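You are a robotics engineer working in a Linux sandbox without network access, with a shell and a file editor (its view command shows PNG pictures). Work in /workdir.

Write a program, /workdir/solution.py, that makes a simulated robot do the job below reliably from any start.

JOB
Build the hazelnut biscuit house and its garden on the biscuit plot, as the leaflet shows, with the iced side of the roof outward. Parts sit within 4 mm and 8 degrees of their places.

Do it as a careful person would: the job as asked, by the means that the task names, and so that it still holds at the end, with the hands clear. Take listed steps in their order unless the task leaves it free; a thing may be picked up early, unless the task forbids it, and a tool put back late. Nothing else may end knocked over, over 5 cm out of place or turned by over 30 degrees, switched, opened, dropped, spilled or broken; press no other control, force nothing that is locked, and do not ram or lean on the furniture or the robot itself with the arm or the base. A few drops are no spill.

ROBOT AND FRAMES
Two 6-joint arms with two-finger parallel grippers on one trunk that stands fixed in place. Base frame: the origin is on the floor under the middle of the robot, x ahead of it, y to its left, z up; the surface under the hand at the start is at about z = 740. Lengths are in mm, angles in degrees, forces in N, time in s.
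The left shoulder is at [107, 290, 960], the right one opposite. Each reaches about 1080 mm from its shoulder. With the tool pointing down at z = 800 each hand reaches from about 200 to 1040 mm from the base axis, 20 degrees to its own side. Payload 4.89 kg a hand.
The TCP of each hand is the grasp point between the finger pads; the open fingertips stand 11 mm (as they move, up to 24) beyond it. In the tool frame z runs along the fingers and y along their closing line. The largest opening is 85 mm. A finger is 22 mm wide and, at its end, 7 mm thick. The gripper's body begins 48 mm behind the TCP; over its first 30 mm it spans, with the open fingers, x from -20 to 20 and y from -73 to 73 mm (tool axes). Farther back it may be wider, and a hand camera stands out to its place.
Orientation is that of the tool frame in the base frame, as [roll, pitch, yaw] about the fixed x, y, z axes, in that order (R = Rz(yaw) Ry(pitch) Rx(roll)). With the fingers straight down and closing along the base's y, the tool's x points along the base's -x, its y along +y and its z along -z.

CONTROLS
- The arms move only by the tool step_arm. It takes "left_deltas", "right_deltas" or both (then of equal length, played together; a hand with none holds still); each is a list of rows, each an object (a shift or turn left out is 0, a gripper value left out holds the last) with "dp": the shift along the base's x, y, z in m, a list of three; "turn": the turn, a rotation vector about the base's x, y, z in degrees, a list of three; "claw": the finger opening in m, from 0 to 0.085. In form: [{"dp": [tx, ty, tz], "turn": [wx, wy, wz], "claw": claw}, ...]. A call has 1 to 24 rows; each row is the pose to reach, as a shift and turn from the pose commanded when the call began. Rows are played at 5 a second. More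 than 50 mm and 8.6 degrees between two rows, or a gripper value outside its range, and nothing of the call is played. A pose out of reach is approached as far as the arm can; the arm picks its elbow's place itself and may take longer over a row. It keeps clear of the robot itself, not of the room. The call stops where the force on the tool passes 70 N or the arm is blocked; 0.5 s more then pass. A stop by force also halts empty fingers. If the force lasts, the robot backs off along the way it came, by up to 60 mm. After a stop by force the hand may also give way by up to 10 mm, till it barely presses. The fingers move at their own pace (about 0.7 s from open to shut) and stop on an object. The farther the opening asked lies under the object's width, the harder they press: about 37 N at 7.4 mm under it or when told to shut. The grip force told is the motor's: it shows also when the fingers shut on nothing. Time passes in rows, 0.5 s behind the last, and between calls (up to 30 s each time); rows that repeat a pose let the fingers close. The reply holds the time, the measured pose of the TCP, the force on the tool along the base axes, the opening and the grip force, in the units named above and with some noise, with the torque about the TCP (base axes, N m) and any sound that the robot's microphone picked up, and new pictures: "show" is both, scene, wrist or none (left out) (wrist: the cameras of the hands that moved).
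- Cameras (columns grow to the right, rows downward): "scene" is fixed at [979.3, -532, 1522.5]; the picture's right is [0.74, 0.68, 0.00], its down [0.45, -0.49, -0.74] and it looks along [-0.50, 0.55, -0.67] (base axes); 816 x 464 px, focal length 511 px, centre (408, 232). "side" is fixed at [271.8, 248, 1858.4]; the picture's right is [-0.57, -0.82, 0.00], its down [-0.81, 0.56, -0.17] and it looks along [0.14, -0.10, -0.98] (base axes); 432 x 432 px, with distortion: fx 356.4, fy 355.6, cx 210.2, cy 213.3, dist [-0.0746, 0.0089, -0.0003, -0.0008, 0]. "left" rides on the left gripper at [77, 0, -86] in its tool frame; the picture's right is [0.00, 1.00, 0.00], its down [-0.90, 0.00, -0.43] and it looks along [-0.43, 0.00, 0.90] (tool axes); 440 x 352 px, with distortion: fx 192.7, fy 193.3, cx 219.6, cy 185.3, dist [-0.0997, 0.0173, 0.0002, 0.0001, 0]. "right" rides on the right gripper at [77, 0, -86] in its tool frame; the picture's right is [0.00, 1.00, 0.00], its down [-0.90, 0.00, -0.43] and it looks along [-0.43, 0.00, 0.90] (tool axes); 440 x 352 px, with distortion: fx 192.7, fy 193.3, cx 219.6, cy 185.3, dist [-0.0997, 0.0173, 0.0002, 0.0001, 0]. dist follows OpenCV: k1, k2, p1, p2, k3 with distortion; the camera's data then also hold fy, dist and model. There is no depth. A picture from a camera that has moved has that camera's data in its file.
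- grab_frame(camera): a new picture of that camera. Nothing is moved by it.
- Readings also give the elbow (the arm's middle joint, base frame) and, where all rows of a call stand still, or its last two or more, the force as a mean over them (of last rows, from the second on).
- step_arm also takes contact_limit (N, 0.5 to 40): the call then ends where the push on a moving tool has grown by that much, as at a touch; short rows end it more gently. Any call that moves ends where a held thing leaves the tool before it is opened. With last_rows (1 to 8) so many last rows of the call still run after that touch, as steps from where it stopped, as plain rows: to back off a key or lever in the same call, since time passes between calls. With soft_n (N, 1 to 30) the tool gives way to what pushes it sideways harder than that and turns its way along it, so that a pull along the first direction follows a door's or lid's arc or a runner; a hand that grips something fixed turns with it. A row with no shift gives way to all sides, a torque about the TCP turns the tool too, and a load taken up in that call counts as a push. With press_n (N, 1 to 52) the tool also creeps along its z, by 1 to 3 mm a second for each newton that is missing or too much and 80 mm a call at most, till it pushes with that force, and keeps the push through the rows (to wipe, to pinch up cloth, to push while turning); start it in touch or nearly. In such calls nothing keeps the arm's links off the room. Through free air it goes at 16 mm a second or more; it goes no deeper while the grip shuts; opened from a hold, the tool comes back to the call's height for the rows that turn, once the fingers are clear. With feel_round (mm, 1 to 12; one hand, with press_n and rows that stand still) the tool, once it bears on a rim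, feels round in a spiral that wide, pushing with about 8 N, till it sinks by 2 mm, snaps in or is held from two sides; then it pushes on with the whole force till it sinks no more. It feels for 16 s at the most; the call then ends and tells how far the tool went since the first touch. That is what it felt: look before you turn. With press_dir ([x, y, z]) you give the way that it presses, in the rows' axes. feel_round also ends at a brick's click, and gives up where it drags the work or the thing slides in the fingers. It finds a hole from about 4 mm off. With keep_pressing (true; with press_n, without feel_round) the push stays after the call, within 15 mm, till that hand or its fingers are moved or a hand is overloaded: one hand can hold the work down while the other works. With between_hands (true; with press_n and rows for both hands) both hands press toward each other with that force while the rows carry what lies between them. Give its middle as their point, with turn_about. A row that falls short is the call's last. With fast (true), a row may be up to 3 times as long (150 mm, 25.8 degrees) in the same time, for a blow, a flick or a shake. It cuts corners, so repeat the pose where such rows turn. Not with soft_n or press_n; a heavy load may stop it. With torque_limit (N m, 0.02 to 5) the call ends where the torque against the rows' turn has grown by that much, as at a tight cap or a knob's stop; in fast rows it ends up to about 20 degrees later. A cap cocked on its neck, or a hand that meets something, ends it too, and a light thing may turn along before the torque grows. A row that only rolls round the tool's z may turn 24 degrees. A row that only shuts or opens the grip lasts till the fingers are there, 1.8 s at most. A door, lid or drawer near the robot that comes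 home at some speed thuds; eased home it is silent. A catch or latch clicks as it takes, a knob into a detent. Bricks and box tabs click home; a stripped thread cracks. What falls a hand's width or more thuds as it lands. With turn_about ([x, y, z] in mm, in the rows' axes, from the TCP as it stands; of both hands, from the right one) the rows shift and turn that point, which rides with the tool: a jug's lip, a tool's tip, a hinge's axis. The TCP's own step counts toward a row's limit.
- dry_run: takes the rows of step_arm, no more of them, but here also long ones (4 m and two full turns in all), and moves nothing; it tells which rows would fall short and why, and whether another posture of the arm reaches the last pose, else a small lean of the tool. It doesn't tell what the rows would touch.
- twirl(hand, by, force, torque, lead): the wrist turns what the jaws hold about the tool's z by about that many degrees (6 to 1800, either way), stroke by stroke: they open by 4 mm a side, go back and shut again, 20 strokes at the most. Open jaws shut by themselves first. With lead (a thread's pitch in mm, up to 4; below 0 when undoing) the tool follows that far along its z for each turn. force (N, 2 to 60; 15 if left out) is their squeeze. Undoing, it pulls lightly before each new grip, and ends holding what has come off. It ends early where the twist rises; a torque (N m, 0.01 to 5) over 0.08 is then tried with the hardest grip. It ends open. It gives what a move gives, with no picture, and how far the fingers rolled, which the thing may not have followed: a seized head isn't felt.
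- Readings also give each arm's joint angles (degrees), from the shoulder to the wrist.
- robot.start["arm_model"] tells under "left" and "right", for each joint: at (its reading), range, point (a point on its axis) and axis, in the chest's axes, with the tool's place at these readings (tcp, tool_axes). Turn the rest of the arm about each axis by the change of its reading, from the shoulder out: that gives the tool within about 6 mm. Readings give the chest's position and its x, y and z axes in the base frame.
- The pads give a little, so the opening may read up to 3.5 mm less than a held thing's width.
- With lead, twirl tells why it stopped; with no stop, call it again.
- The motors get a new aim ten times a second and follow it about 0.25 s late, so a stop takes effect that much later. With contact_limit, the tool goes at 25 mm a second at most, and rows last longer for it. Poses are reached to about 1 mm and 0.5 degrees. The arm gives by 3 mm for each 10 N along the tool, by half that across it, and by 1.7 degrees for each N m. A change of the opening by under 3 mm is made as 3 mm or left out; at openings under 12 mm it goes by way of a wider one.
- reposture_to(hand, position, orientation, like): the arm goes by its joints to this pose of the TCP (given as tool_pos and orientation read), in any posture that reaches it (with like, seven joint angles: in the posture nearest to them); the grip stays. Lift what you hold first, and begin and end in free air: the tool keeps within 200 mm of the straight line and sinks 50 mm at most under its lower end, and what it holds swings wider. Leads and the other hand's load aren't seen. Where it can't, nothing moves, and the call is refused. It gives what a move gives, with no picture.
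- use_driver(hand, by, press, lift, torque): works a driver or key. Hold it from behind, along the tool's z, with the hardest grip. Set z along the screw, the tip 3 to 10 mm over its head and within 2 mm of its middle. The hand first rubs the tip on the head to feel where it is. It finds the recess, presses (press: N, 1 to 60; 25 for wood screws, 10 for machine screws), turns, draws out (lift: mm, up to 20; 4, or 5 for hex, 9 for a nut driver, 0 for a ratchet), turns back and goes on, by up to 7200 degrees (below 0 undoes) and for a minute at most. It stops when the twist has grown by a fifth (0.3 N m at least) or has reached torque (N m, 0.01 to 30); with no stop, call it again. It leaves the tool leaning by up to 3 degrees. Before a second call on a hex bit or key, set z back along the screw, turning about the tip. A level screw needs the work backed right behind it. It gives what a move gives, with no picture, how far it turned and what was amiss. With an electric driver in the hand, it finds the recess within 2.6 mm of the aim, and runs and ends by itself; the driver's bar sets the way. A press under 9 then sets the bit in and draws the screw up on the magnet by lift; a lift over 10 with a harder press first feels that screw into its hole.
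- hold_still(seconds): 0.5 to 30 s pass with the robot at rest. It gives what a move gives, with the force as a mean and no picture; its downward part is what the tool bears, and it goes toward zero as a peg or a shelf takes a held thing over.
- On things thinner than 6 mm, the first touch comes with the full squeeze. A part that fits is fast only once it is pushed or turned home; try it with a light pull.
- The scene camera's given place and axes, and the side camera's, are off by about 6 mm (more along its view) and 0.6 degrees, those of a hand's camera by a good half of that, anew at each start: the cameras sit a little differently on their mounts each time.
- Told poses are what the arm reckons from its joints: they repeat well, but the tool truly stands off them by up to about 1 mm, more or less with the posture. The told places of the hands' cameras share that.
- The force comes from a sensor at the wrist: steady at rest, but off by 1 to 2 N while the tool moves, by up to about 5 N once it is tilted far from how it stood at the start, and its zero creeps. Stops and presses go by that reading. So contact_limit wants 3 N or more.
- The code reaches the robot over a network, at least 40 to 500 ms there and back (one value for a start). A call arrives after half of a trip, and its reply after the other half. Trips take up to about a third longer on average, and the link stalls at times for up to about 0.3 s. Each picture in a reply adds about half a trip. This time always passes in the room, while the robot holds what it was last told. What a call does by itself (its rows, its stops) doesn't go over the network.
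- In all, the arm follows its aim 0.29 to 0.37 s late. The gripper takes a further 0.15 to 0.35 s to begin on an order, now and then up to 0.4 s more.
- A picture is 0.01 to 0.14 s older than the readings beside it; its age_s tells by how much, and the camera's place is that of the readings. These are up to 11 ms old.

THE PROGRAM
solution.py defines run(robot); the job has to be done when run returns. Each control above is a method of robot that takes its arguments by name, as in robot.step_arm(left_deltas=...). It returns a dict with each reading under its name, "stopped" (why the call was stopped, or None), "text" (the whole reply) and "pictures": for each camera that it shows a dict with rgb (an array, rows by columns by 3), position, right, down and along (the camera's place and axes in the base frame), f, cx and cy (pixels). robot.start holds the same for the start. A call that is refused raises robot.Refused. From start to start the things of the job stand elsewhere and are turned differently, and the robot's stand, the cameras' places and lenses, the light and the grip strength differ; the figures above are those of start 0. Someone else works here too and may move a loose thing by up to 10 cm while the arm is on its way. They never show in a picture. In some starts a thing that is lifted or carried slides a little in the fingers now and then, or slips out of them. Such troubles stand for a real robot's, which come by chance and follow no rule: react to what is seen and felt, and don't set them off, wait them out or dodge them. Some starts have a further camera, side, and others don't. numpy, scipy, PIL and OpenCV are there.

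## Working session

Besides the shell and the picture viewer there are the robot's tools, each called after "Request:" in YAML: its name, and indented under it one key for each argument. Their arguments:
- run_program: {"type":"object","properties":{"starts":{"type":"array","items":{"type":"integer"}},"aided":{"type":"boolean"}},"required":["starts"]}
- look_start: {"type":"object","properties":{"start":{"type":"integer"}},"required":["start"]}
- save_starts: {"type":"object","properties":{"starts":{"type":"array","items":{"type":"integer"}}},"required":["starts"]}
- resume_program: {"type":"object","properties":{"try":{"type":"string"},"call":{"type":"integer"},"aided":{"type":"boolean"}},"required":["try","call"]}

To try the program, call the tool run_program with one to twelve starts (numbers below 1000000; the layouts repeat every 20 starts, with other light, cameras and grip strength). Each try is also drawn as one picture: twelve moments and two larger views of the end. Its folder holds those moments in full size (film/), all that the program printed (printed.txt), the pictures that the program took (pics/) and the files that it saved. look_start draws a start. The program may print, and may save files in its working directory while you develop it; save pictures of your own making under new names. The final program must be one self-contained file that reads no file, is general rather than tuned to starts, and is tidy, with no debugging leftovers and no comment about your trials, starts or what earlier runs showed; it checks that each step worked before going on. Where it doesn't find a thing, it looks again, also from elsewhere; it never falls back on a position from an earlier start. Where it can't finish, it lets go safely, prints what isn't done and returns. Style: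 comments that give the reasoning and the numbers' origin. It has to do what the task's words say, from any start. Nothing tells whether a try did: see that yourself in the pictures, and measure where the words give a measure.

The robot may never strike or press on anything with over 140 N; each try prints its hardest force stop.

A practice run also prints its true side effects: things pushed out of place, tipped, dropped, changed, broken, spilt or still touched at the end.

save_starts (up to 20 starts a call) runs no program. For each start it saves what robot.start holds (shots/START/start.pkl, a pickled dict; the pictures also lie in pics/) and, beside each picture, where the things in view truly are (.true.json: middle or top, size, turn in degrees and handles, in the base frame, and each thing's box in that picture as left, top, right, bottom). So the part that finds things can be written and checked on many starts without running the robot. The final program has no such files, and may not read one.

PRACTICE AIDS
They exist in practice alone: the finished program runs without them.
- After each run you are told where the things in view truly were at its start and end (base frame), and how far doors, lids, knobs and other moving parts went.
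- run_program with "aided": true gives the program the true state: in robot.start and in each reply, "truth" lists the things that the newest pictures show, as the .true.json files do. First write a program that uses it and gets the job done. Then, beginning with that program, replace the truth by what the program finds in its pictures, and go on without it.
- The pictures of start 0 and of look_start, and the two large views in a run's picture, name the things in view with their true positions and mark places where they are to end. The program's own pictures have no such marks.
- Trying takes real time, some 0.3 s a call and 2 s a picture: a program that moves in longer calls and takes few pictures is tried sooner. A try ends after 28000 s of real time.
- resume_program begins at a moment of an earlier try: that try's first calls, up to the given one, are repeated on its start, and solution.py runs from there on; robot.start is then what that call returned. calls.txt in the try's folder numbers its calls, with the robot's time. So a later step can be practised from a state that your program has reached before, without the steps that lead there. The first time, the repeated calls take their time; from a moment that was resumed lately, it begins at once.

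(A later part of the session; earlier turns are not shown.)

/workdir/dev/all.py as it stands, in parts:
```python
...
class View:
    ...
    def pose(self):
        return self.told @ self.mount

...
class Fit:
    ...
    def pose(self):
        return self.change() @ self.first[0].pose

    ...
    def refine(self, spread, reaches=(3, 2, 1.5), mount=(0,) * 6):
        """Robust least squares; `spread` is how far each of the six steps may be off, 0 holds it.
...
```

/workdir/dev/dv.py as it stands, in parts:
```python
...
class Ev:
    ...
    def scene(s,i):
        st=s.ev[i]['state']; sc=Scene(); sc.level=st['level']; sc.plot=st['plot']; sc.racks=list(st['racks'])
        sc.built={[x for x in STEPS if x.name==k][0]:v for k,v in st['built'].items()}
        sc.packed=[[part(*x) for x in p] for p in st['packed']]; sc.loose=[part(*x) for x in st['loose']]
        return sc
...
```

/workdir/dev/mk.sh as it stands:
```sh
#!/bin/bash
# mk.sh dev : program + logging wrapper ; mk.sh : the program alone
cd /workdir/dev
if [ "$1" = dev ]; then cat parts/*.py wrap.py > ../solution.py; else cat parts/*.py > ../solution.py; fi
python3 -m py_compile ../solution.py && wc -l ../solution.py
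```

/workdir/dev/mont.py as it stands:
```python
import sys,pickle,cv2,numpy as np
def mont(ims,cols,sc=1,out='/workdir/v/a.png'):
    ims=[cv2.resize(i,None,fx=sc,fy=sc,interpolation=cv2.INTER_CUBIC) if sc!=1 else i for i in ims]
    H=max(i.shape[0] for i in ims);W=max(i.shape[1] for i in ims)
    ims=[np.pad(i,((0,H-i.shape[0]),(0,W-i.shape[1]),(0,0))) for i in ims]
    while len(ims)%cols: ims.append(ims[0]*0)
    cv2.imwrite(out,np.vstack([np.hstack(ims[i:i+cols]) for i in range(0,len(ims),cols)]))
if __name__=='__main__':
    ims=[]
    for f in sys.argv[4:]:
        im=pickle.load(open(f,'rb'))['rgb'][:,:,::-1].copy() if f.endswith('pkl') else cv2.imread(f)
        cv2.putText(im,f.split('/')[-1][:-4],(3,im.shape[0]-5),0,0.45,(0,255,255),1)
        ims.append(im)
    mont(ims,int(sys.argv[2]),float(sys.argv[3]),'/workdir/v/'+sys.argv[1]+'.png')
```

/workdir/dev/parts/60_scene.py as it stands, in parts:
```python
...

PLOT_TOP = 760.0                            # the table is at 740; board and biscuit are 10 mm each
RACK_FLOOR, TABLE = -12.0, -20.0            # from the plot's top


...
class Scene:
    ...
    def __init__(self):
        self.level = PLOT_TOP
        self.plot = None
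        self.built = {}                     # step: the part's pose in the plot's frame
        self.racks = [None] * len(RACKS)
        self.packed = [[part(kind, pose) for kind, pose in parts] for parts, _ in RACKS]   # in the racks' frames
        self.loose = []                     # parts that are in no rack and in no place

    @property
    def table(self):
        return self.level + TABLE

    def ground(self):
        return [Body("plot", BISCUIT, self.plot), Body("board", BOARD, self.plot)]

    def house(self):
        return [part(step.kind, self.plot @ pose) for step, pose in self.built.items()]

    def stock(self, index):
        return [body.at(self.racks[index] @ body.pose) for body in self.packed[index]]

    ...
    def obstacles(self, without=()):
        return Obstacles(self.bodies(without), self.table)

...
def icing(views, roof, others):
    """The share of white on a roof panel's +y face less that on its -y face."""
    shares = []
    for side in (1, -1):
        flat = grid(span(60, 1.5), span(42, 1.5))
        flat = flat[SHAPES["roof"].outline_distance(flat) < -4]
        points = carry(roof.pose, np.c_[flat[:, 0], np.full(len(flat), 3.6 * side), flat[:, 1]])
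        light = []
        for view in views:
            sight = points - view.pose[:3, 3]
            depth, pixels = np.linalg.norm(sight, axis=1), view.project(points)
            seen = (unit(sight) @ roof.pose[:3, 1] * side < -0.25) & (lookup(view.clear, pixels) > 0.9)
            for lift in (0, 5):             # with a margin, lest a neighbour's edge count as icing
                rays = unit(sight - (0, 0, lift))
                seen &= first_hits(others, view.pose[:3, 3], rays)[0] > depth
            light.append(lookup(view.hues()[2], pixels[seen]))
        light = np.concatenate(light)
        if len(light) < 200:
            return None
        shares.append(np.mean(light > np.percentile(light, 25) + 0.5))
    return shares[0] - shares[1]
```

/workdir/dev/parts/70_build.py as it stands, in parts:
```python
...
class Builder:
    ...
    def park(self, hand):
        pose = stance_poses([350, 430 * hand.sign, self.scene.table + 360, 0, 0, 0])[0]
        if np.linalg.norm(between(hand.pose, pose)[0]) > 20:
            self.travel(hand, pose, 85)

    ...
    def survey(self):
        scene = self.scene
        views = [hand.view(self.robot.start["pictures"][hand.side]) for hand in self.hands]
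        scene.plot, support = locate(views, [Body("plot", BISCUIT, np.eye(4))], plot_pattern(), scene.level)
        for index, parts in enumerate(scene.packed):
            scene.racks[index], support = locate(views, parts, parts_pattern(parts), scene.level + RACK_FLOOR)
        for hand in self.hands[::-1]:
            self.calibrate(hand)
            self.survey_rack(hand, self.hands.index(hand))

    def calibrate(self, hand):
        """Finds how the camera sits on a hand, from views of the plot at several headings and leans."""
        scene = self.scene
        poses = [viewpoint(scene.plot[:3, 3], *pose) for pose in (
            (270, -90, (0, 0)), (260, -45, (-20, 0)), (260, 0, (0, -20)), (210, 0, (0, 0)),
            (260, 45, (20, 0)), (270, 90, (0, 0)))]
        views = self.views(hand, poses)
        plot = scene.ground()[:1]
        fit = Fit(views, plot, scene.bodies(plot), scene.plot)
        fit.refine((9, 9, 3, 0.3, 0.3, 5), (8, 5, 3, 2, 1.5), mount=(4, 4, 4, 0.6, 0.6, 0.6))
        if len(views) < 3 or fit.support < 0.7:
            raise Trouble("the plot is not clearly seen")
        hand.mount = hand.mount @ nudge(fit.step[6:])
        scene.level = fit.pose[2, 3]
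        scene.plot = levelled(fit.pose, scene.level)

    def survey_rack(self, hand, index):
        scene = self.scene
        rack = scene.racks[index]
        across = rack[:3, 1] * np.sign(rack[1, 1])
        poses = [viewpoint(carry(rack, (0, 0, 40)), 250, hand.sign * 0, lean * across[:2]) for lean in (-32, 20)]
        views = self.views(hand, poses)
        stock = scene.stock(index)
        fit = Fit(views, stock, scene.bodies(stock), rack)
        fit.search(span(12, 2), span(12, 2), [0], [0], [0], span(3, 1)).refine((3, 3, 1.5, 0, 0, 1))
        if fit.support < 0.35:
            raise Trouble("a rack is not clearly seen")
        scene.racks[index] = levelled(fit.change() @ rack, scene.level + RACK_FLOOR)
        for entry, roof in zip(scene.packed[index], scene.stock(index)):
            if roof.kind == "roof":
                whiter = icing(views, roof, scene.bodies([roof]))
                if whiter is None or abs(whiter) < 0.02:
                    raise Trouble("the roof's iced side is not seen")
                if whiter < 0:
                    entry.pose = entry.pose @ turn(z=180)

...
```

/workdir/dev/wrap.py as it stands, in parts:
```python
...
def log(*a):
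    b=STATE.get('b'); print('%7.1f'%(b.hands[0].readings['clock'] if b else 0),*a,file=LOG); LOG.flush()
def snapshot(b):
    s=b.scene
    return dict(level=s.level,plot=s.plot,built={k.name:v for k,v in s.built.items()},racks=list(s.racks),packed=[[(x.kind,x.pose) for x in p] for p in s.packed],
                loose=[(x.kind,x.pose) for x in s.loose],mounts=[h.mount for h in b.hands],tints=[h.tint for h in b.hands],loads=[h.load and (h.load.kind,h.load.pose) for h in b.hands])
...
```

View /workdir/v/a.png

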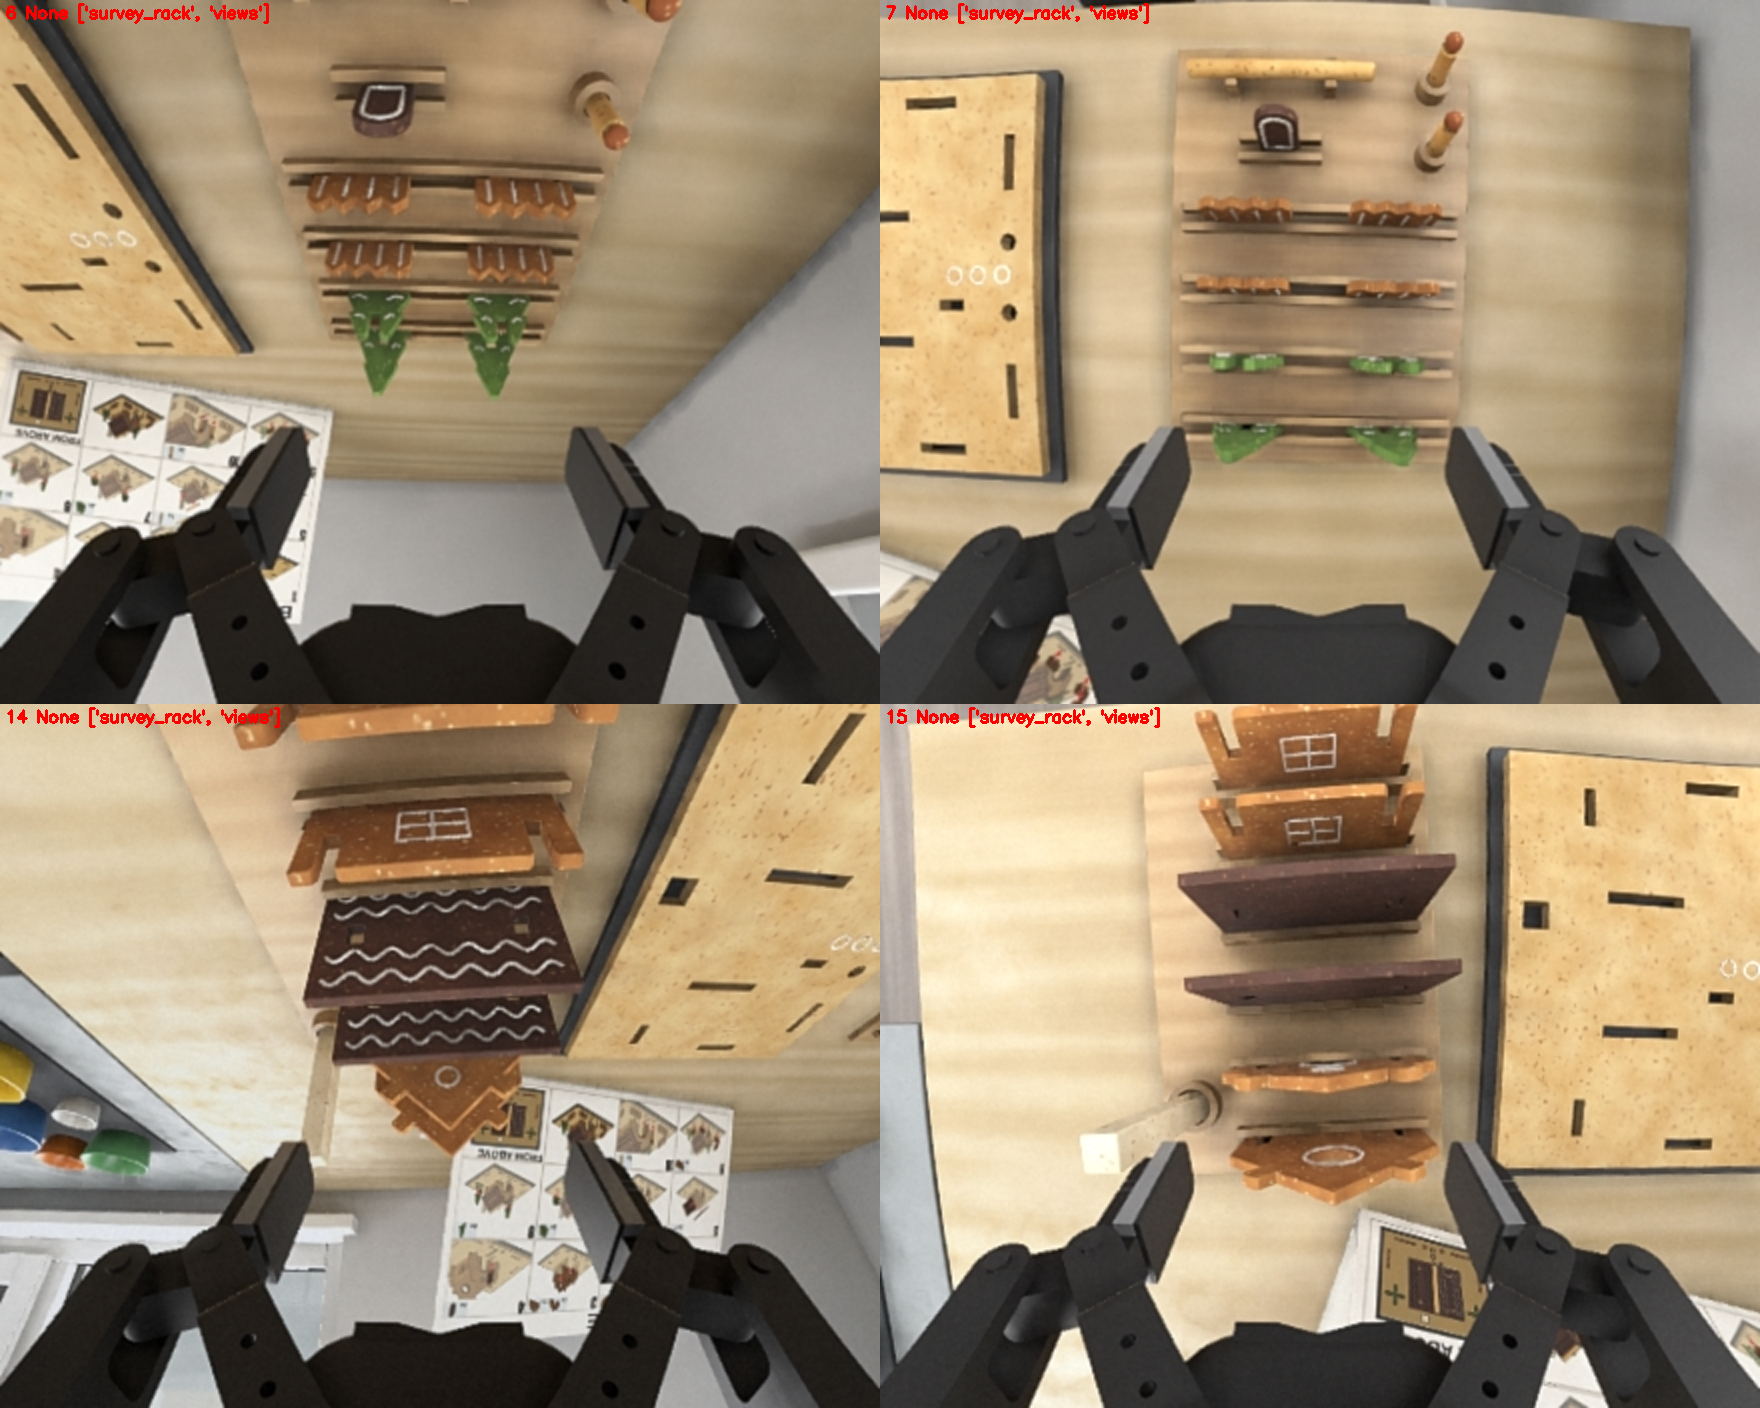

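```bash
cd /workdir/dev; python3 - <<'E'
p='parts/60_scene.py'; s=open(p).read()
s=s.replace('''    """The share of white on a roof panel's +y face less that on its -y face."""
    shares = []''','''    """Above 0 if a roof panel's +y face is the iced one, below 0 if not, 0 if neither face is seen.

    The wavy lines cover a fifth to a third of the iced face; the other has only a few specks.
    """
    evidence = 0.0''')
s=s.replace('''        if len(light) < 200:
            return None
        shares.append(np.mean(light > np.percentile(light, 25) + 0.5))
    return shares[0] - shares[1]''','''        if len(light) > 500:
            evidence += side * np.clip(np.mean(light > np.percentile(light, 25) + 0.5) - 0.1, -0.1, 0.15)
    return evidence''')
s=s.replace('''PLOT_TOP = 760.0                            # the table is at 740; board and biscuit are 10 mm each
RACK_FLOOR, TABLE = -12.0, -20.0            # from the plot's top
''','''TABLE = 740.0
RACK_FLOOR = TABLE + 8
PLOT_TOP = TABLE + 20                       # board and biscuit are 10 mm each
''')
s=s.replace('''        self.level = PLOT_TOP
''','').replace('''    @property
    def table(self):
        return self.level + TABLE

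''','').replace("self.table","TABLE")
open(p,'w').write(s)
p='parts/70_build.py'; s=open(p).read()
s=s.replace("if whiter is None or abs(whiter) < 0.02:","if abs(whiter) < 0.05:")
s=s.replace("        scene.level = fit.pose[2, 3]\n","").replace("scene.level + RACK_FLOOR","RACK_FLOOR").replace("scene.level","PLOT_TOP").replace("self.scene.table","TABLE")
s=s.replace("fit.refine((9, 9, 3, 0.3, 0.3, 5)","fit.refine((9, 9, 0, 0, 0, 5)")
s=s.replace("for lean in (-32, 20)]","for lean in (-26, 26)]").replace("hand.sign * 0,","0,")
open(p,'w').write(s)
s=open('wrap.py').read().replace("level=s.level,",""); open('wrap.py','w').write(s)
s=open('dv.py').read().replace("sc.level=st['level']; ",""); open('dv.py','w').write(s)
E
./mk.sh dev
```

```text
1379 ../solution.py
```

Request:
run_program:
  starts: [0,3,9]
  aided: true

```text
start 0: the program ran to its end; ended at 238 s after 120 calls; force stops 0; side effects: none; picture: runs/011_start0/film.png
truly, at the start (base frame, mm): biscuit plot middle [512.0, -41.0, 750.0], turned 179.0 degrees; biscuit wall middle [382.0, -300.0, 785.0], turned -86.0 degrees; window gable middle [637.0, -284.0, 808.0], turned -86.0 degrees; roof panel middle [535.0, -291.0, 796.0], turned 70.0 degrees; fir tree foot middle [578.0, 338.0, 775.0], turned -91.0 degrees; fir tree crown middle [629.0, 336.0, 786.0], turned -91.0 degrees; gate post middle [426.0, 371.0, 776.0], turned -91.0 degrees; biscuit wall middle [433.0, -297.0, 785.0], turned -86.0 degrees; doorway gable middle [586.0, -287.0, 808.0], turned -86.0 degrees; roof panel middle [484.0, -294.0, 796.0], turned 70.0 degrees; fir tree foot middle [576.0, 238.0, 775.0], turned -91.0 degrees; fir tree crown middle [627.0, 237.0, 786.0], turned -91.0 degrees; gate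 post middle [375.0, 373.0, 776.0], turned -91.0 degrees; biscuit fence middle [527.0, 339.0, 768.0], turned -91.0 degrees; biscuit fence middle [525.0, 239.0, 768.0], turned -91.0 degrees; biscuit fence middle [476.0, 340.0, 768.0], turned -91.0 degrees
truly, at the end (base frame, mm): biscuit plot middle [512.0, -41.0, 750.0], turned 179.0 degrees; biscuit wall middle [561.0, -56.0, 788.0], turned -90.0 degrees; window gable middle [534.0, -129.0, 806.0], turned -25.0 degrees; roof panel middle [504.0, -301.0, 796.0], turned 26.0 degrees; fir tree foot middle [578.0, 338.0, 775.0], turned -91.0 degrees; fir tree crown middle [629.0, 336.0, 786.0], turned -91.0 degrees; gate post middle [426.0, 371.0, 776.0], turned -91.0 degrees; biscuit wall middle [464.0, -55.0, 788.0], turned -92.0 degrees; doorway gable middle [513.0, -10.0, 820.0], turned 0.0 degrees; roof panel middle [458.0, -323.0, 796.0], turned 26.0 degrees; fir tree foot middle [576.0, 238.0, 775.0], turned -91.0 degrees; fir tree crown middle [627.0, 237.0, 786.0], turned -91.0 degrees; gate post middle [375.0, 373.0, 776.0], turned -91.0 degrees; biscuit fence middle [527.0, 339.0, 768.0], turned -91.0 degrees; biscuit fence middle [525.0, 239.0, 768.0], turned -91.0 degrees; biscuit fence middle [476.0, 340.0, 768.0], turned -91.0 degrees
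EXC at window gable ~~~~~~~^^^^^^^^^^^^^^^^^^
  File "solution.py", line 1293, in insert
    hand.feel(moved(aim, -out * 1.0), 8, 8)
    ~~~~~~~~~^^^^^^^^^^^^^^^^^^^^^^^^^^^^^^
  File "solution.py", line 781, in feel
    if not self.follow(rows[first:first + 24], contact_limit=limit):
           ~~~~~~~~~~~^^^^^^^^^^^^^^^^^^^^^^^^^^^^^^^^^^^^^^^^^^^^^
  File "solution.py", line 755, in follow
    raise Dropped(f"the {kind} slipped out of the fingers")
<run_path>.Dropped: the window gable slipped out of the fingers

start 3: the program ran to its end; ended at 399 s after 181 calls; force stops 0; side effects: house roof0 broken; house roof1 is still touched; picture: runs/011_start3/film.png
truly, at the start (base frame, mm): biscuit plot middle [515.0, -68.0, 750.0], turned -97.0 degrees; biscuit wall middle [370.0, -409.0, 785.0], turned -82.0 degrees; window gable middle [623.0, -375.0, 808.0], turned -82.0 degrees; roof panel middle [521.0, -389.0, 796.0], turned 74.0 degrees; fir tree foot middle [575.0, 285.0, 775.0], turned -90.0 degrees; fir tree crown middle [626.0, 285.0, 786.0], turned -90.0 degrees; gate post middle [422.0, 315.0, 776.0], turned -90.0 degrees; biscuit wall middle [420.0, -402.0, 785.0], turned -82.0 degrees; doorway gable middle [572.0, -382.0, 808.0], turned -82.0 degrees; roof panel middle [471.0, -395.0, 796.0], turned 74.0 degrees; fir tree foot middle [575.0, 185.0, 775.0], turned -90.0 degrees; fir tree crown middle [626.0, 185.0, 786.0], turned -90.0 degrees; gate post middle [371.0, 315.0, 776.0], turned -90.0 degrees; biscuit fence middle [524.0, 285.0, 768.0], turned -90.0 degrees; biscuit fence middle [524.0, 185.0, 768.0], turned -90.0 degrees; biscuit fence middle [473.0, 285.0, 768.0], turned -90.0 degrees
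truly, at the end (base frame, mm): biscuit plot middle [515.0, -68.0, 750.0], turned -97.0 degrees; biscuit wall middle [535.0, -22.0, 788.0], turned -7.0 degrees; window gable middle [575.0, -73.0, 820.0], turned -97.0 degrees; roof panel middle [533.0, -30.0, 846.0], turned -97.0 degrees; fir tree foot middle [581.0, 286.0, 776.0], turned -90.0 degrees; fir tree crown middle [634.0, 286.0, 786.0], turned -90.0 degrees; gate post middle [425.0, 315.0, 776.0], turned -90.0 degrees; biscuit wall middle [524.0, -115.0, 788.0], turned -7.0 degrees; doorway gable middle [484.0, -62.0, 820.0], turned -97.0 degrees; roof panel middle [528.0, -108.0, 866.0], turned 83.0 degrees; fir tree foot middle [582.0, 186.0, 776.0], turned -90.0 degrees; fir tree crown middle [636.0, 186.0, 786.0], turned -90.0 degrees; gate post middle [374.0, 314.0, 776.0], turned -90.0 degrees; biscuit fence middle [527.0, 285.0, 768.0], turned -90.0 degrees; biscuit fence middle [530.0, 185.0, 769.0], turned -90.0 degrees; biscuit fence middle [476.0, 285.0, 768.0], turned -90.0 degrees
EXC at right roof panel ion.py", line 1375, in run
    try: _run(Proxy(robot))
         ~~~~^^^^^^^^^^^^^^
  File "solution.py", line 1325, in run
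    builder.build(step)
    ~~~~~~~~~~~~~^^^^^^
  File "solution.py", line 1361, in wrapped
    r=old(self,*a,**k)
  File "solution.py", line 1313, in build
    self.insert(hand, step, goal)
    ~~~~~~~~~~~^^^^^^^^^^^^^^^^^^
  File "solution.py", line 1297, in insert
    raise Trouble(f"the {step.name} does not go in")
<run_path>.Trouble: the right roof panel does not go in

start 9: the program ran to its end; ended at 282 s after 156 calls; force stops 0; side effects: house roof0 is still touched; picture: runs/011_start9/film.png
truly, at the start (base frame, mm): biscuit plot middle [498.0, -70.0, 750.0], turned -90.0 degrees; biscuit wall middle [369.0, -391.0, 785.0], turned -89.0 degrees; window gable middle [624.0, -385.0, 808.0], turned -89.0 degrees; roof panel middle [522.0, -387.0, 796.0], turned 68.0 degrees; fir tree foot middle [574.0, 285.0, 775.0], turned -90.0 degrees; fir tree crown middle [625.0, 285.0, 786.0], turned -90.0 degrees; gate post middle [421.0, 315.0, 776.0], turned -90.0 degrees; biscuit wall middle [420.0, -389.0, 785.0], turned -89.0 degrees; doorway gable middle [573.0, -386.0, 808.0], turned -89.0 degrees; roof panel middle [471.0, -388.0, 796.0], turned 68.0 degrees; fir tree foot middle [574.0, 185.0, 775.0], turned -90.0 degrees; fir tree crown middle [625.0, 185.0, 786.0], turned -90.0 degrees; gate post middle [370.0, 315.0, 776.0], turned -90.0 degrees; biscuit fence middle [523.0, 285.0, 768.0], turned -90.0 degrees; biscuit fence middle [523.0, 185.0, 768.0], turned -90.0 degrees; biscuit fence middle [472.0, 285.0, 768.0], turned -90.0 degrees
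truly, at the end (base frame, mm): biscuit plot middle [498.0, -70.0, 750.0], turned -90.0 degrees; biscuit wall middle [512.0, -24.0, 788.0], turned 0.0 degrees; window gable middle [559.0, -71.0, 820.0], turned -90.0 degrees; roof panel middle [513.0, -31.0, 863.0], turned -90.0 degrees; fir tree foot middle [574.0, 285.0, 775.0], turned -90.0 degrees; fir tree crown middle [625.0, 285.0, 786.0], turned -90.0 degrees; gate post middle [421.0, 315.0, 776.0], turned -90.0 degrees; biscuit wall middle [512.0, -120.0, 788.0], turned 0.0 degrees; doorway gable middle [466.0, -71.0, 820.0], turned -90.0 degrees; roof panel middle [471.0, -388.0, 796.0], turned 26.0 degrees; fir tree foot middle [574.0, 185.0, 775.0], turned -90.0 degrees; fir tree crown middle [625.0, 185.0, 786.0], turned -90.0 degrees; gate post middle [370.0, 315.0, 776.0], turned -90.0 degrees; biscuit fence middle [523.0, 285.0, 768.0], turned -90.0 degrees; biscuit fence middle [523.0, 185.0, 768.0], turned -90.0 degrees; biscuit fence middle [472.0, 285.0, 768.0], turned -90.0 degrees
EXC at left roof panel tion.py", line 1375, in run
    try: _run(Proxy(robot))
         ~~~~^^^^^^^^^^^^^^
  File "solution.py", line 1325, in run
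    builder.build(step)
    ~~~~~~~~~~~~~^^^^^^
  File "solution.py", line 1361, in wrapped
    r=old(self,*a,**k)
  File "solution.py", line 1313, in build
    self.insert(hand, step, goal)
    ~~~~~~~~~~~^^^^^^^^^^^^^^^^^^
  File "solution.py", line 1297, in insert
    raise Trouble(f"the {step.name} does not go in")
<run_path>.Trouble: the left roof panel does not go in
```

```bash
cd /workdir/dev; cat > lg.sh <<'E'
#!/bin/bash
# lg.sh run from to : compact log between two step names
sed -n "/===== $2/,/===== ${3:-NOTHING}/p" /workdir/runs/$1/log.txt | grep -vE "^ *(File|~|\^|[a-z_]+[.( =])" | sed -E "s/\[ +/[/g; s/ +/ /g; s#/along/follow##; s#/follow##; s/\{'contact_limit': ([0-9.]+)\}/L\1/; s/'//g" | cut -c1-${W:-190}
E
chmod +x lg.sh; ./lg.sh 011_start0 "left wall" "right wall";  ./lg.sh 011_start0 "doorway gable"
```

```text
 61.4 ===== left wall
 61.4 #35 r travel 17 dp [-195.33 -42.94 -39.3 ] -> [429.5 -331.3 870.2] [-179.8 0.4 93.4] F [0.4 0.8 0.1] w 20.7 0.1 
 67.6 #36 picture 16 right pick/inspect/views/view
 67.6 #37 r travel 5 dp [-89.85 -5.49 -0.7 ] -> [339.4 -337.1 868.6] [179.6 0. 93.9] F [0. 0.6 -0.8] w 20.7 0.1 
 69.4 #38 picture 17 right pick/inspect/views/view
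 69.4 fit [build, pick] wall 1 step [0.19 -0.43 -0.18 -0.35 0.19 -0.09] sup 0.95 seen 142
 69.4 #39 r travel 5 dp [42.98 37.65 -14.28] -> [382.3 -299.3 854.7] [-179.5 -0.1 93.3] F [0.4 0.7 -0.1] w 20.7 0.1 
 71.2 #40 r pick/feel 12 dp [-0.2 -0.02 -45.38] L5 -> [383. -299.4 809. ] [-179.8 -0.5 93.8] F [-0.4 0.6 0. ] w 20.7 0.2 
 74.3 #41 r pick/fingers 2 dp [0. 0. 0.] -> [382.9 -299.3 809. ] [-179.8 -0.4 93.8] F [-0.4 0.7 0.2] w 6.8 14.8 
 75.8 #42 r bring 19 dp [176.21 243.51 28.18] -> [558.7 -55.6 837.1] [-180. -0.2 89. ] F [-0.4 0.3 -0.8] w 6.8 14.8 
 80.4 #43 picture 18 right run/build/aim/view
 80.4 fit [run, build] plot 1 step [-0.16 0.39 0.23 -0.03 0.09 0.01] sup 0.88 seen 348
 80.4 fit [run, build] wall 1 step [-0.41 -0.19 1.79 -0. -0.1 0.03] sup 0.92 seen 51
 80.4 #44 r straight 3 dp [0.67 -0.21 -10.83] -> [559.6 -55.6 826.9] [-180. -0.2 89. ] F [0. 1. -0.1] w 6.8 14.6 
 81.9 #45 r insert/feel 9 dp [-0.23 -0.21 -13.63] L4 -> [559.6 -55.8 813. ] [-179.9 -0.2 89.5] F [-0.6 0.8 -0.4] w 6.8 14.6 
 84.3 #46 r let_go/fingers 2 dp [0. 0. 0.] -> [559.6 -55.8 813. ] [-180. -0.2 89.5] F [-0.2 0.7 -0.3] w 13.9 0.1 
 85.8 #47 r straight 8 dp [-0. -0.17 47.87] -> [559.5 -56.1 860.4] [-180. -0.2 89.5] F [0.3 0.2 -0.4] w 13.9 0.0 
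 88.1 #48 r travel 5 dp [-45.1 -34.52 12.56] -> [514.2 -91. 873.4] [-180. -0.2 89.5] F [0.2 0.5 -0.2] w 20.7 0.1 
 89.8 #49 picture 19 right build/inspect/views/view
 89.8 #50 r travel 5 dp [90.2 -0.4 -0.6] -> [604.5 -91.5 872.5] [-179.9 -0.2 89.5] F [1.1 0.7 -0.2] w 20.7 0.0 
 91.5 #51 picture 20 right build/inspect/views/view
 91.5 fit [run, build] wall 1 step [-0.25 0.1 -0.95 0.19 -0.17 0.1 ] sup 0.96 seen 188
 91.5 ===== right wall
 118.1 ===== doorway gable
 118.1 #69 r travel 10 dp [125.25 -235.08 34.3 ] -> [543.2 -323.7 911.9] [-180. 0.1 93.5] F [0.3 0.7 -0.3] w 21.2 0.1 
 121.8 #70 picture 26 right pick/inspect/views/view
 121.8 #71 r travel 5 dp [89.87 5.37 0.6 ] -> [632.8 -318. 912.5] [-180. 0.2 93.5] F [-0.9 0.7 -0.6] w 21.2 0.0 
 123.5 #72 picture 27 right pick/inspect/views/view
 123.5 fit [build, pick] doorway gable 1 step [0.29 0.01 -0.32 -0.13 -0.03 -0.1 ] sup 0.72 seen 118
 123.5 #73 r travel 5 dp [-46.6 31.54 -12.32] -> [586.5 -286.7 900.2] [-180. 0.1 93.5] F [0.4 0.8 -1. ] w 21.2 0.1 
 125.5 #74 r pick/feel 13 dp [-0.41 0.22 -48.02] L5 -> [586.2 -287.3 852.1] [-179.7 -0.3 93.5] F [-0.5 0.2 0.1] w 21.2 0.0 
 128.7 #75 r pick/fingers 2 dp [0. 0. 0.] -> [586.2 -287.3 852.2] [-179.7 -0.3 93.5] F [-0.4 0.5 0. ] w 6.8 16.1 
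 130.4 #76 r bring 17 dp [-73.5 277.98 93.32] -> [512.1 -8.1 945.4] [179.9 -0.3 179.5] F [0.3 0.3 -0.5] w 6.8 16.2 
 134.7 #77 picture 28 right run/build/aim/view
 134.7 fit [run, build] plot 1 step [0.04 -0.37 0.18 -0.02 0.04 -0.02] sup 0.97 seen 254
 134.7 fit [run, build] doorway gable 1 step [-0.04 0.09 3.23 -0.01 -0.05 0.05] sup 0.91 seen 39
 134.7 #78 r straight 3 dp [0.49 -0.98 -9.45] -> [512.8 -9.5 935.8] [179.8 -0.3 178.9] F [0.5 0.6 -0.4] w 6.8 16.3 
 136.2 #79 r insert/feel 24 dp [-0.12 0.23 -37.55] L4 -> [513. -9.3 898.8] [179.9 -0.3 179. ] F [-0.4 0.2 -0.8] w 6.8 15.9 
 141.6 #80 r insert/feel 20 dp [-0.41 0.22 -31.85] L4 -> [513. -9.2 867.3] [179.8 -0.3 179.5] F [0.6 0.5 -0.3] w 6.8 16.0 
 146.3 #81 r let_go/fingers 2 dp [0. 0. 0.] -> [513. -9.2 867.3] [179.8 -0.3 179.5] F [0.7 0.8 0.2] w 13.6 0.1 
 147.8 #82 r straight 8 dp [0.25 -0.17 48.74] -> [512.4 -9.1 915.2] [179.8 -0.2 179.5] F [0. 1.2 -0.4] w 13.6 0.0 
 150.1 #83 r travel 5 dp [36.3 44.38 12.07] -> [549.5 35.1 927.9] [-179.8 -0.6 179.5] F [0.2 0.6 -0.9] w 20.4 0.0 
 151.7 #84 picture 29 right build/inspect/views/view
 151.7 #85 r travel 5 dp [-1.58 -89.82 -0.94] -> [547.1 -55. 926.6] [179.8 -0.2 179.4] F [0.4 1.5 0. ] w 20.4 0.1 
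 153.5 #86 picture 30 right build/inspect/views/view
 153.5 fit [run, build] doorway gable 1 step [-0.05 -0.41 -0.51 0.07 0.24 -0.04] sup 0.78 seen 135
 153.5 ===== window gable
 153.5 #87 r travel 14 dp [47.05 -265.77 -14.1 ] -> [594.6 -320.9 912.9] [179.9 0. 93.9] F [0.7 1. -0.6] w 20.4 0.1 
 157.9 #88 picture 31 right pick/inspect/views/view
 157.9 #89 r travel 5 dp [89.37 5.78 -0.4 ] -> [684.1 -314.9 912.3] [179.9 0. 93.4] F [-0.2 0.6 -0.6] w 20.4 0.0 
 159.7 #90 picture 32 right pick/inspect/views/view
 159.7 fit [build, pick] window gable 1 step [0.12 0.31 -0.43 0.53 -0.19 0.02] sup 0.85 seen 112
 159.7 #91 r travel 5 dp [-47.79 32.03 -12.23] -> [636.2 -283.2 899.7] [179.5 0.4 93.5] F [0.5 1. 0. ] w 20.4 0.1 
 161.6 #92 r pick/feel 12 dp [0.56 0.2 -47.63] L5 -> [636.7 -282.6 852.8] [179.5 0.4 93.5] F [0.3 0.5 -0.2] w 20.4 0.2 
 164.6 #93 r pick/fingers 2 dp [0. 0. 0.] -> [636.7 -282.6 852.7] [179.8 0. 94. ] F [0.2 0.7 -0.2] w 5.6 31.1 
 166.1 #94 r bring 15 dp [-126.6 181.68 93.43] -> [510. -101.2 945.7] [179.8 -0.1 178.9] F [-0.2 -1.2 0. ] w 6.5 13.6 
 169.9 #95 picture 33 right run/build/aim/view
 169.9 fit [run, build] plot 1 step [-0.01 0.14 0.2 -0.02 0.02 -0. ] sup 0.94 seen 254
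 169.9 fit [run, build] window gable 1 step [0. -1.16 0.82 0.03 0.02 -0.07] sup 0.24 seen 37
 169.9 #96 r straight 3 dp [0.08 0.11 -12.39] -> [511. -101.4 933. ] [-179.9 -0.2 179.2] F [0. -0.6 -0.6] w 6.5 13.8 
 171.4 #97 r insert/feel 24 dp [-0.51 0.17 -38.34] L4 -> [509.7 -101.2 903.9] [179.9 -0.2 179.3] F [0. 0.5 -0.3] w 6.5 13.6 stopped in row 21 (right hand): the force on the tool changed by a
 176.2 #98 r insert/feel 24 dp [0.37 0.11 -38.01] L8 -> [510.2 -101.6 903. ] [179.9 -0.3 179.3] F [0.4 0.6 -1.6] w 6.5 13.8 stopped in row 5 (right hand): the force on the tool changed by as
 177.7 #99 r straight 5 dp [-0.11 1.21 30.31] -> [509.4 -100. 932.7] [-180. -0.2 178.8] F [0. 0.2 -1.4] w 6.0 13.2 
 179.4 #100 r insert/feel 24 dp [0.39 -0.22 -38.17] L4 -> [510.4 -100.3 903.3] [179.8 0.2 179.2] F [0.6 0.4 0.9] w 6.5 13.2 stopped in row 22 (right hand): the force on the tool changed by a
 184.4 #101 r insert/feel 24 dp [-0.3 -0.09 -37.43] L8 -> [510.7 -100.3 902.5] [179.8 0.1 179.2] F [0.2 1.1 0.4] w 6.5 13.3 stopped in row 3 (right hand): the force on the tool changed by as
 185.7 #102 r straight 5 dp [-0.63 -1.49 30.81] -> [509.7 -101.5 933.5] [-179.7 -0.3 179.1] F [0.6 0.1 -1.4] w 6.0 12.6 
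 187.3 #103 r insert/feel 24 dp [0.2 -0.16 -37.74] L4 -> [510.2 -101.7 902.4] [-179.7 -0.3 179.1] F [0.2 0.2 -0.7] w 6.0 12.9 stopped in row 22 (right hand): the force on the tool changed by
 192.3 #104 r insert/feel 24 dp [-0.13 -0.09 -38.09] L8 -> [510.6 -100.7 890. ] [180. 0.4 179. ] F [1.3 0.5 2.4] w 6.5 13.0 stopped in row 13 (right hand): the force on the tool changed by a
 195.5 #105 r straight 7 dp [0.68 -0.41 43.31] -> [510.4 -101.8 933. ] [180. -1. 179.4] F [0. 0. -0.7] w 6.0 12.7 
 197.5 #106 r insert/feel 24 dp [0.49 0.39 -38.34] L4 -> [511. -102. 894.1] [179.8 -0.6 179.4] F [-0.4 0.3 -0.5] w 6.0 13.0 
 203.0 #107 r insert/feel 19 dp [0.28 0.89 -29.79] L4 -> [511.7 -100.6 891.6] [-179.8 -0.2 179.4] F [0.7 0.1 0.6] w 6.0 12.9 stopped in row 5 (right hand): the force on the tool changed by a
 204.6 #108 r insert/feel 18 dp [-0.42 -0.51 -27.29] L8 -> [512. -101. 890.8] [180. 0.3 179.3] F [0.6 0.3 0.6] w 6.0 12.9 stopped in row 5 (right hand): the force on the tool changed by as m
 206.2 #109 r straight 7 dp [-3.12 -0.07 42.51] -> [507.2 -101. 932.8] [180. -0.5 178.8] F [0. 0.8 -1.2] w 5.6 12.3 
 208.3 #110 r insert/feel 24 dp [0.94 -0.04 -38.23] L4 -> [508.4 -101.3 894.2] [-179.9 -0.5 178.8] F [-0.1 0.3 0.1] w 5.6 12.7 
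 213.7 #111 r insert/feel 19 dp [0.48 0.23 -29.89] L4 -> [508.4 -100.5 893.6] [-179.9 -0.4 179.3] F [0.3 0.3 1.1] w 5.6 13.3 stopped in row 4 (right hand): the force on the tool changed by a
 215.1 #112 r insert/feel 19 dp [0.48 -0.57 -29.29] L8 -> [509.3 -100.2 892.3] [180. 0.3 179.3] F [1.2 0.6 2.6] w 5.6 12.6 stopped in row 6 (right hand): the force on the tool changed by as 
 216.8 #113 r straight 7 dp [0.8 0.51 41.01] -> [508.6 -100.5 932.7] [180. -0.5 179.2] F [0.3 1. -0.7] w 5.6 12.9 
 218.8 #114 r insert/feel 24 dp [0.84 0.45 -38.17] L4 -> [509.2 -100. 894.5] [180. -0.5 179.2] F [0.3 0.6 -1. ] w 5.6 13.4 
 224.3 #115 r insert/feel 19 dp [0.9 0.31 -30.19] L4 -> [510.3 -99.9 891.9] [179.7 -0.1 179.2] F [1.3 0.8 0.1] w 5.6 12.2 stopped in row 5 (right hand): the force on the tool changed by as m
 225.8 #116 r insert/feel 18 dp [-0.2 0.21 -27.59] L8 -> [511. -99.9 891.1] [179.6 0.5 179.2] F [1.9 1.1 1.9] w 5.3 12.1 stopped in row 5 (right hand): the force on the tool changed by as mu
 227.4 #117 r straight 7 dp [-0.94 -2.59 42.21] -> [509.6 -102.4 932.9] [-179.8 -0.8 179.2] F [-0.5 0.7 -1.4] w 5.3 11.7 
 229.4 #118 r insert/feel 24 dp [0.26 -0.05 -38.28] L4 -> [509.7 -102.4 894.4] [-179.8 -0.8 179.2] F [-0.1 1. -0.7] w 5.3 12.2 
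 234.9 #119 r insert/feel 19 dp [0.36 -0.09 -30.09] L4 -> [510.9 -102.8 891.3] [179.8 -0.2 179.2] F [0.5 1. 0.3] w 5.3 12.5 stopped in row 5 (right hand): the force on the tool changed by as
 236.5 #120 r insert/feel 17 dp [-0.84 0.31 -26.99] L8 -> [510.6 -102.7 890. ] [179.8 -0.2 179.2] F [-0.3 1.2 -0.3] w 2.0 0.1 stopped in row 5 (right hand): the force on the tool changed by 
 238.1 !!!!! TROUBLE the window gable slipped out of the fingers
 238.1 Traceback (most recent call last):
 try: _run(Proxy(robot))
<run_path>.Dropped: the window gable slipped out of the fingers
```

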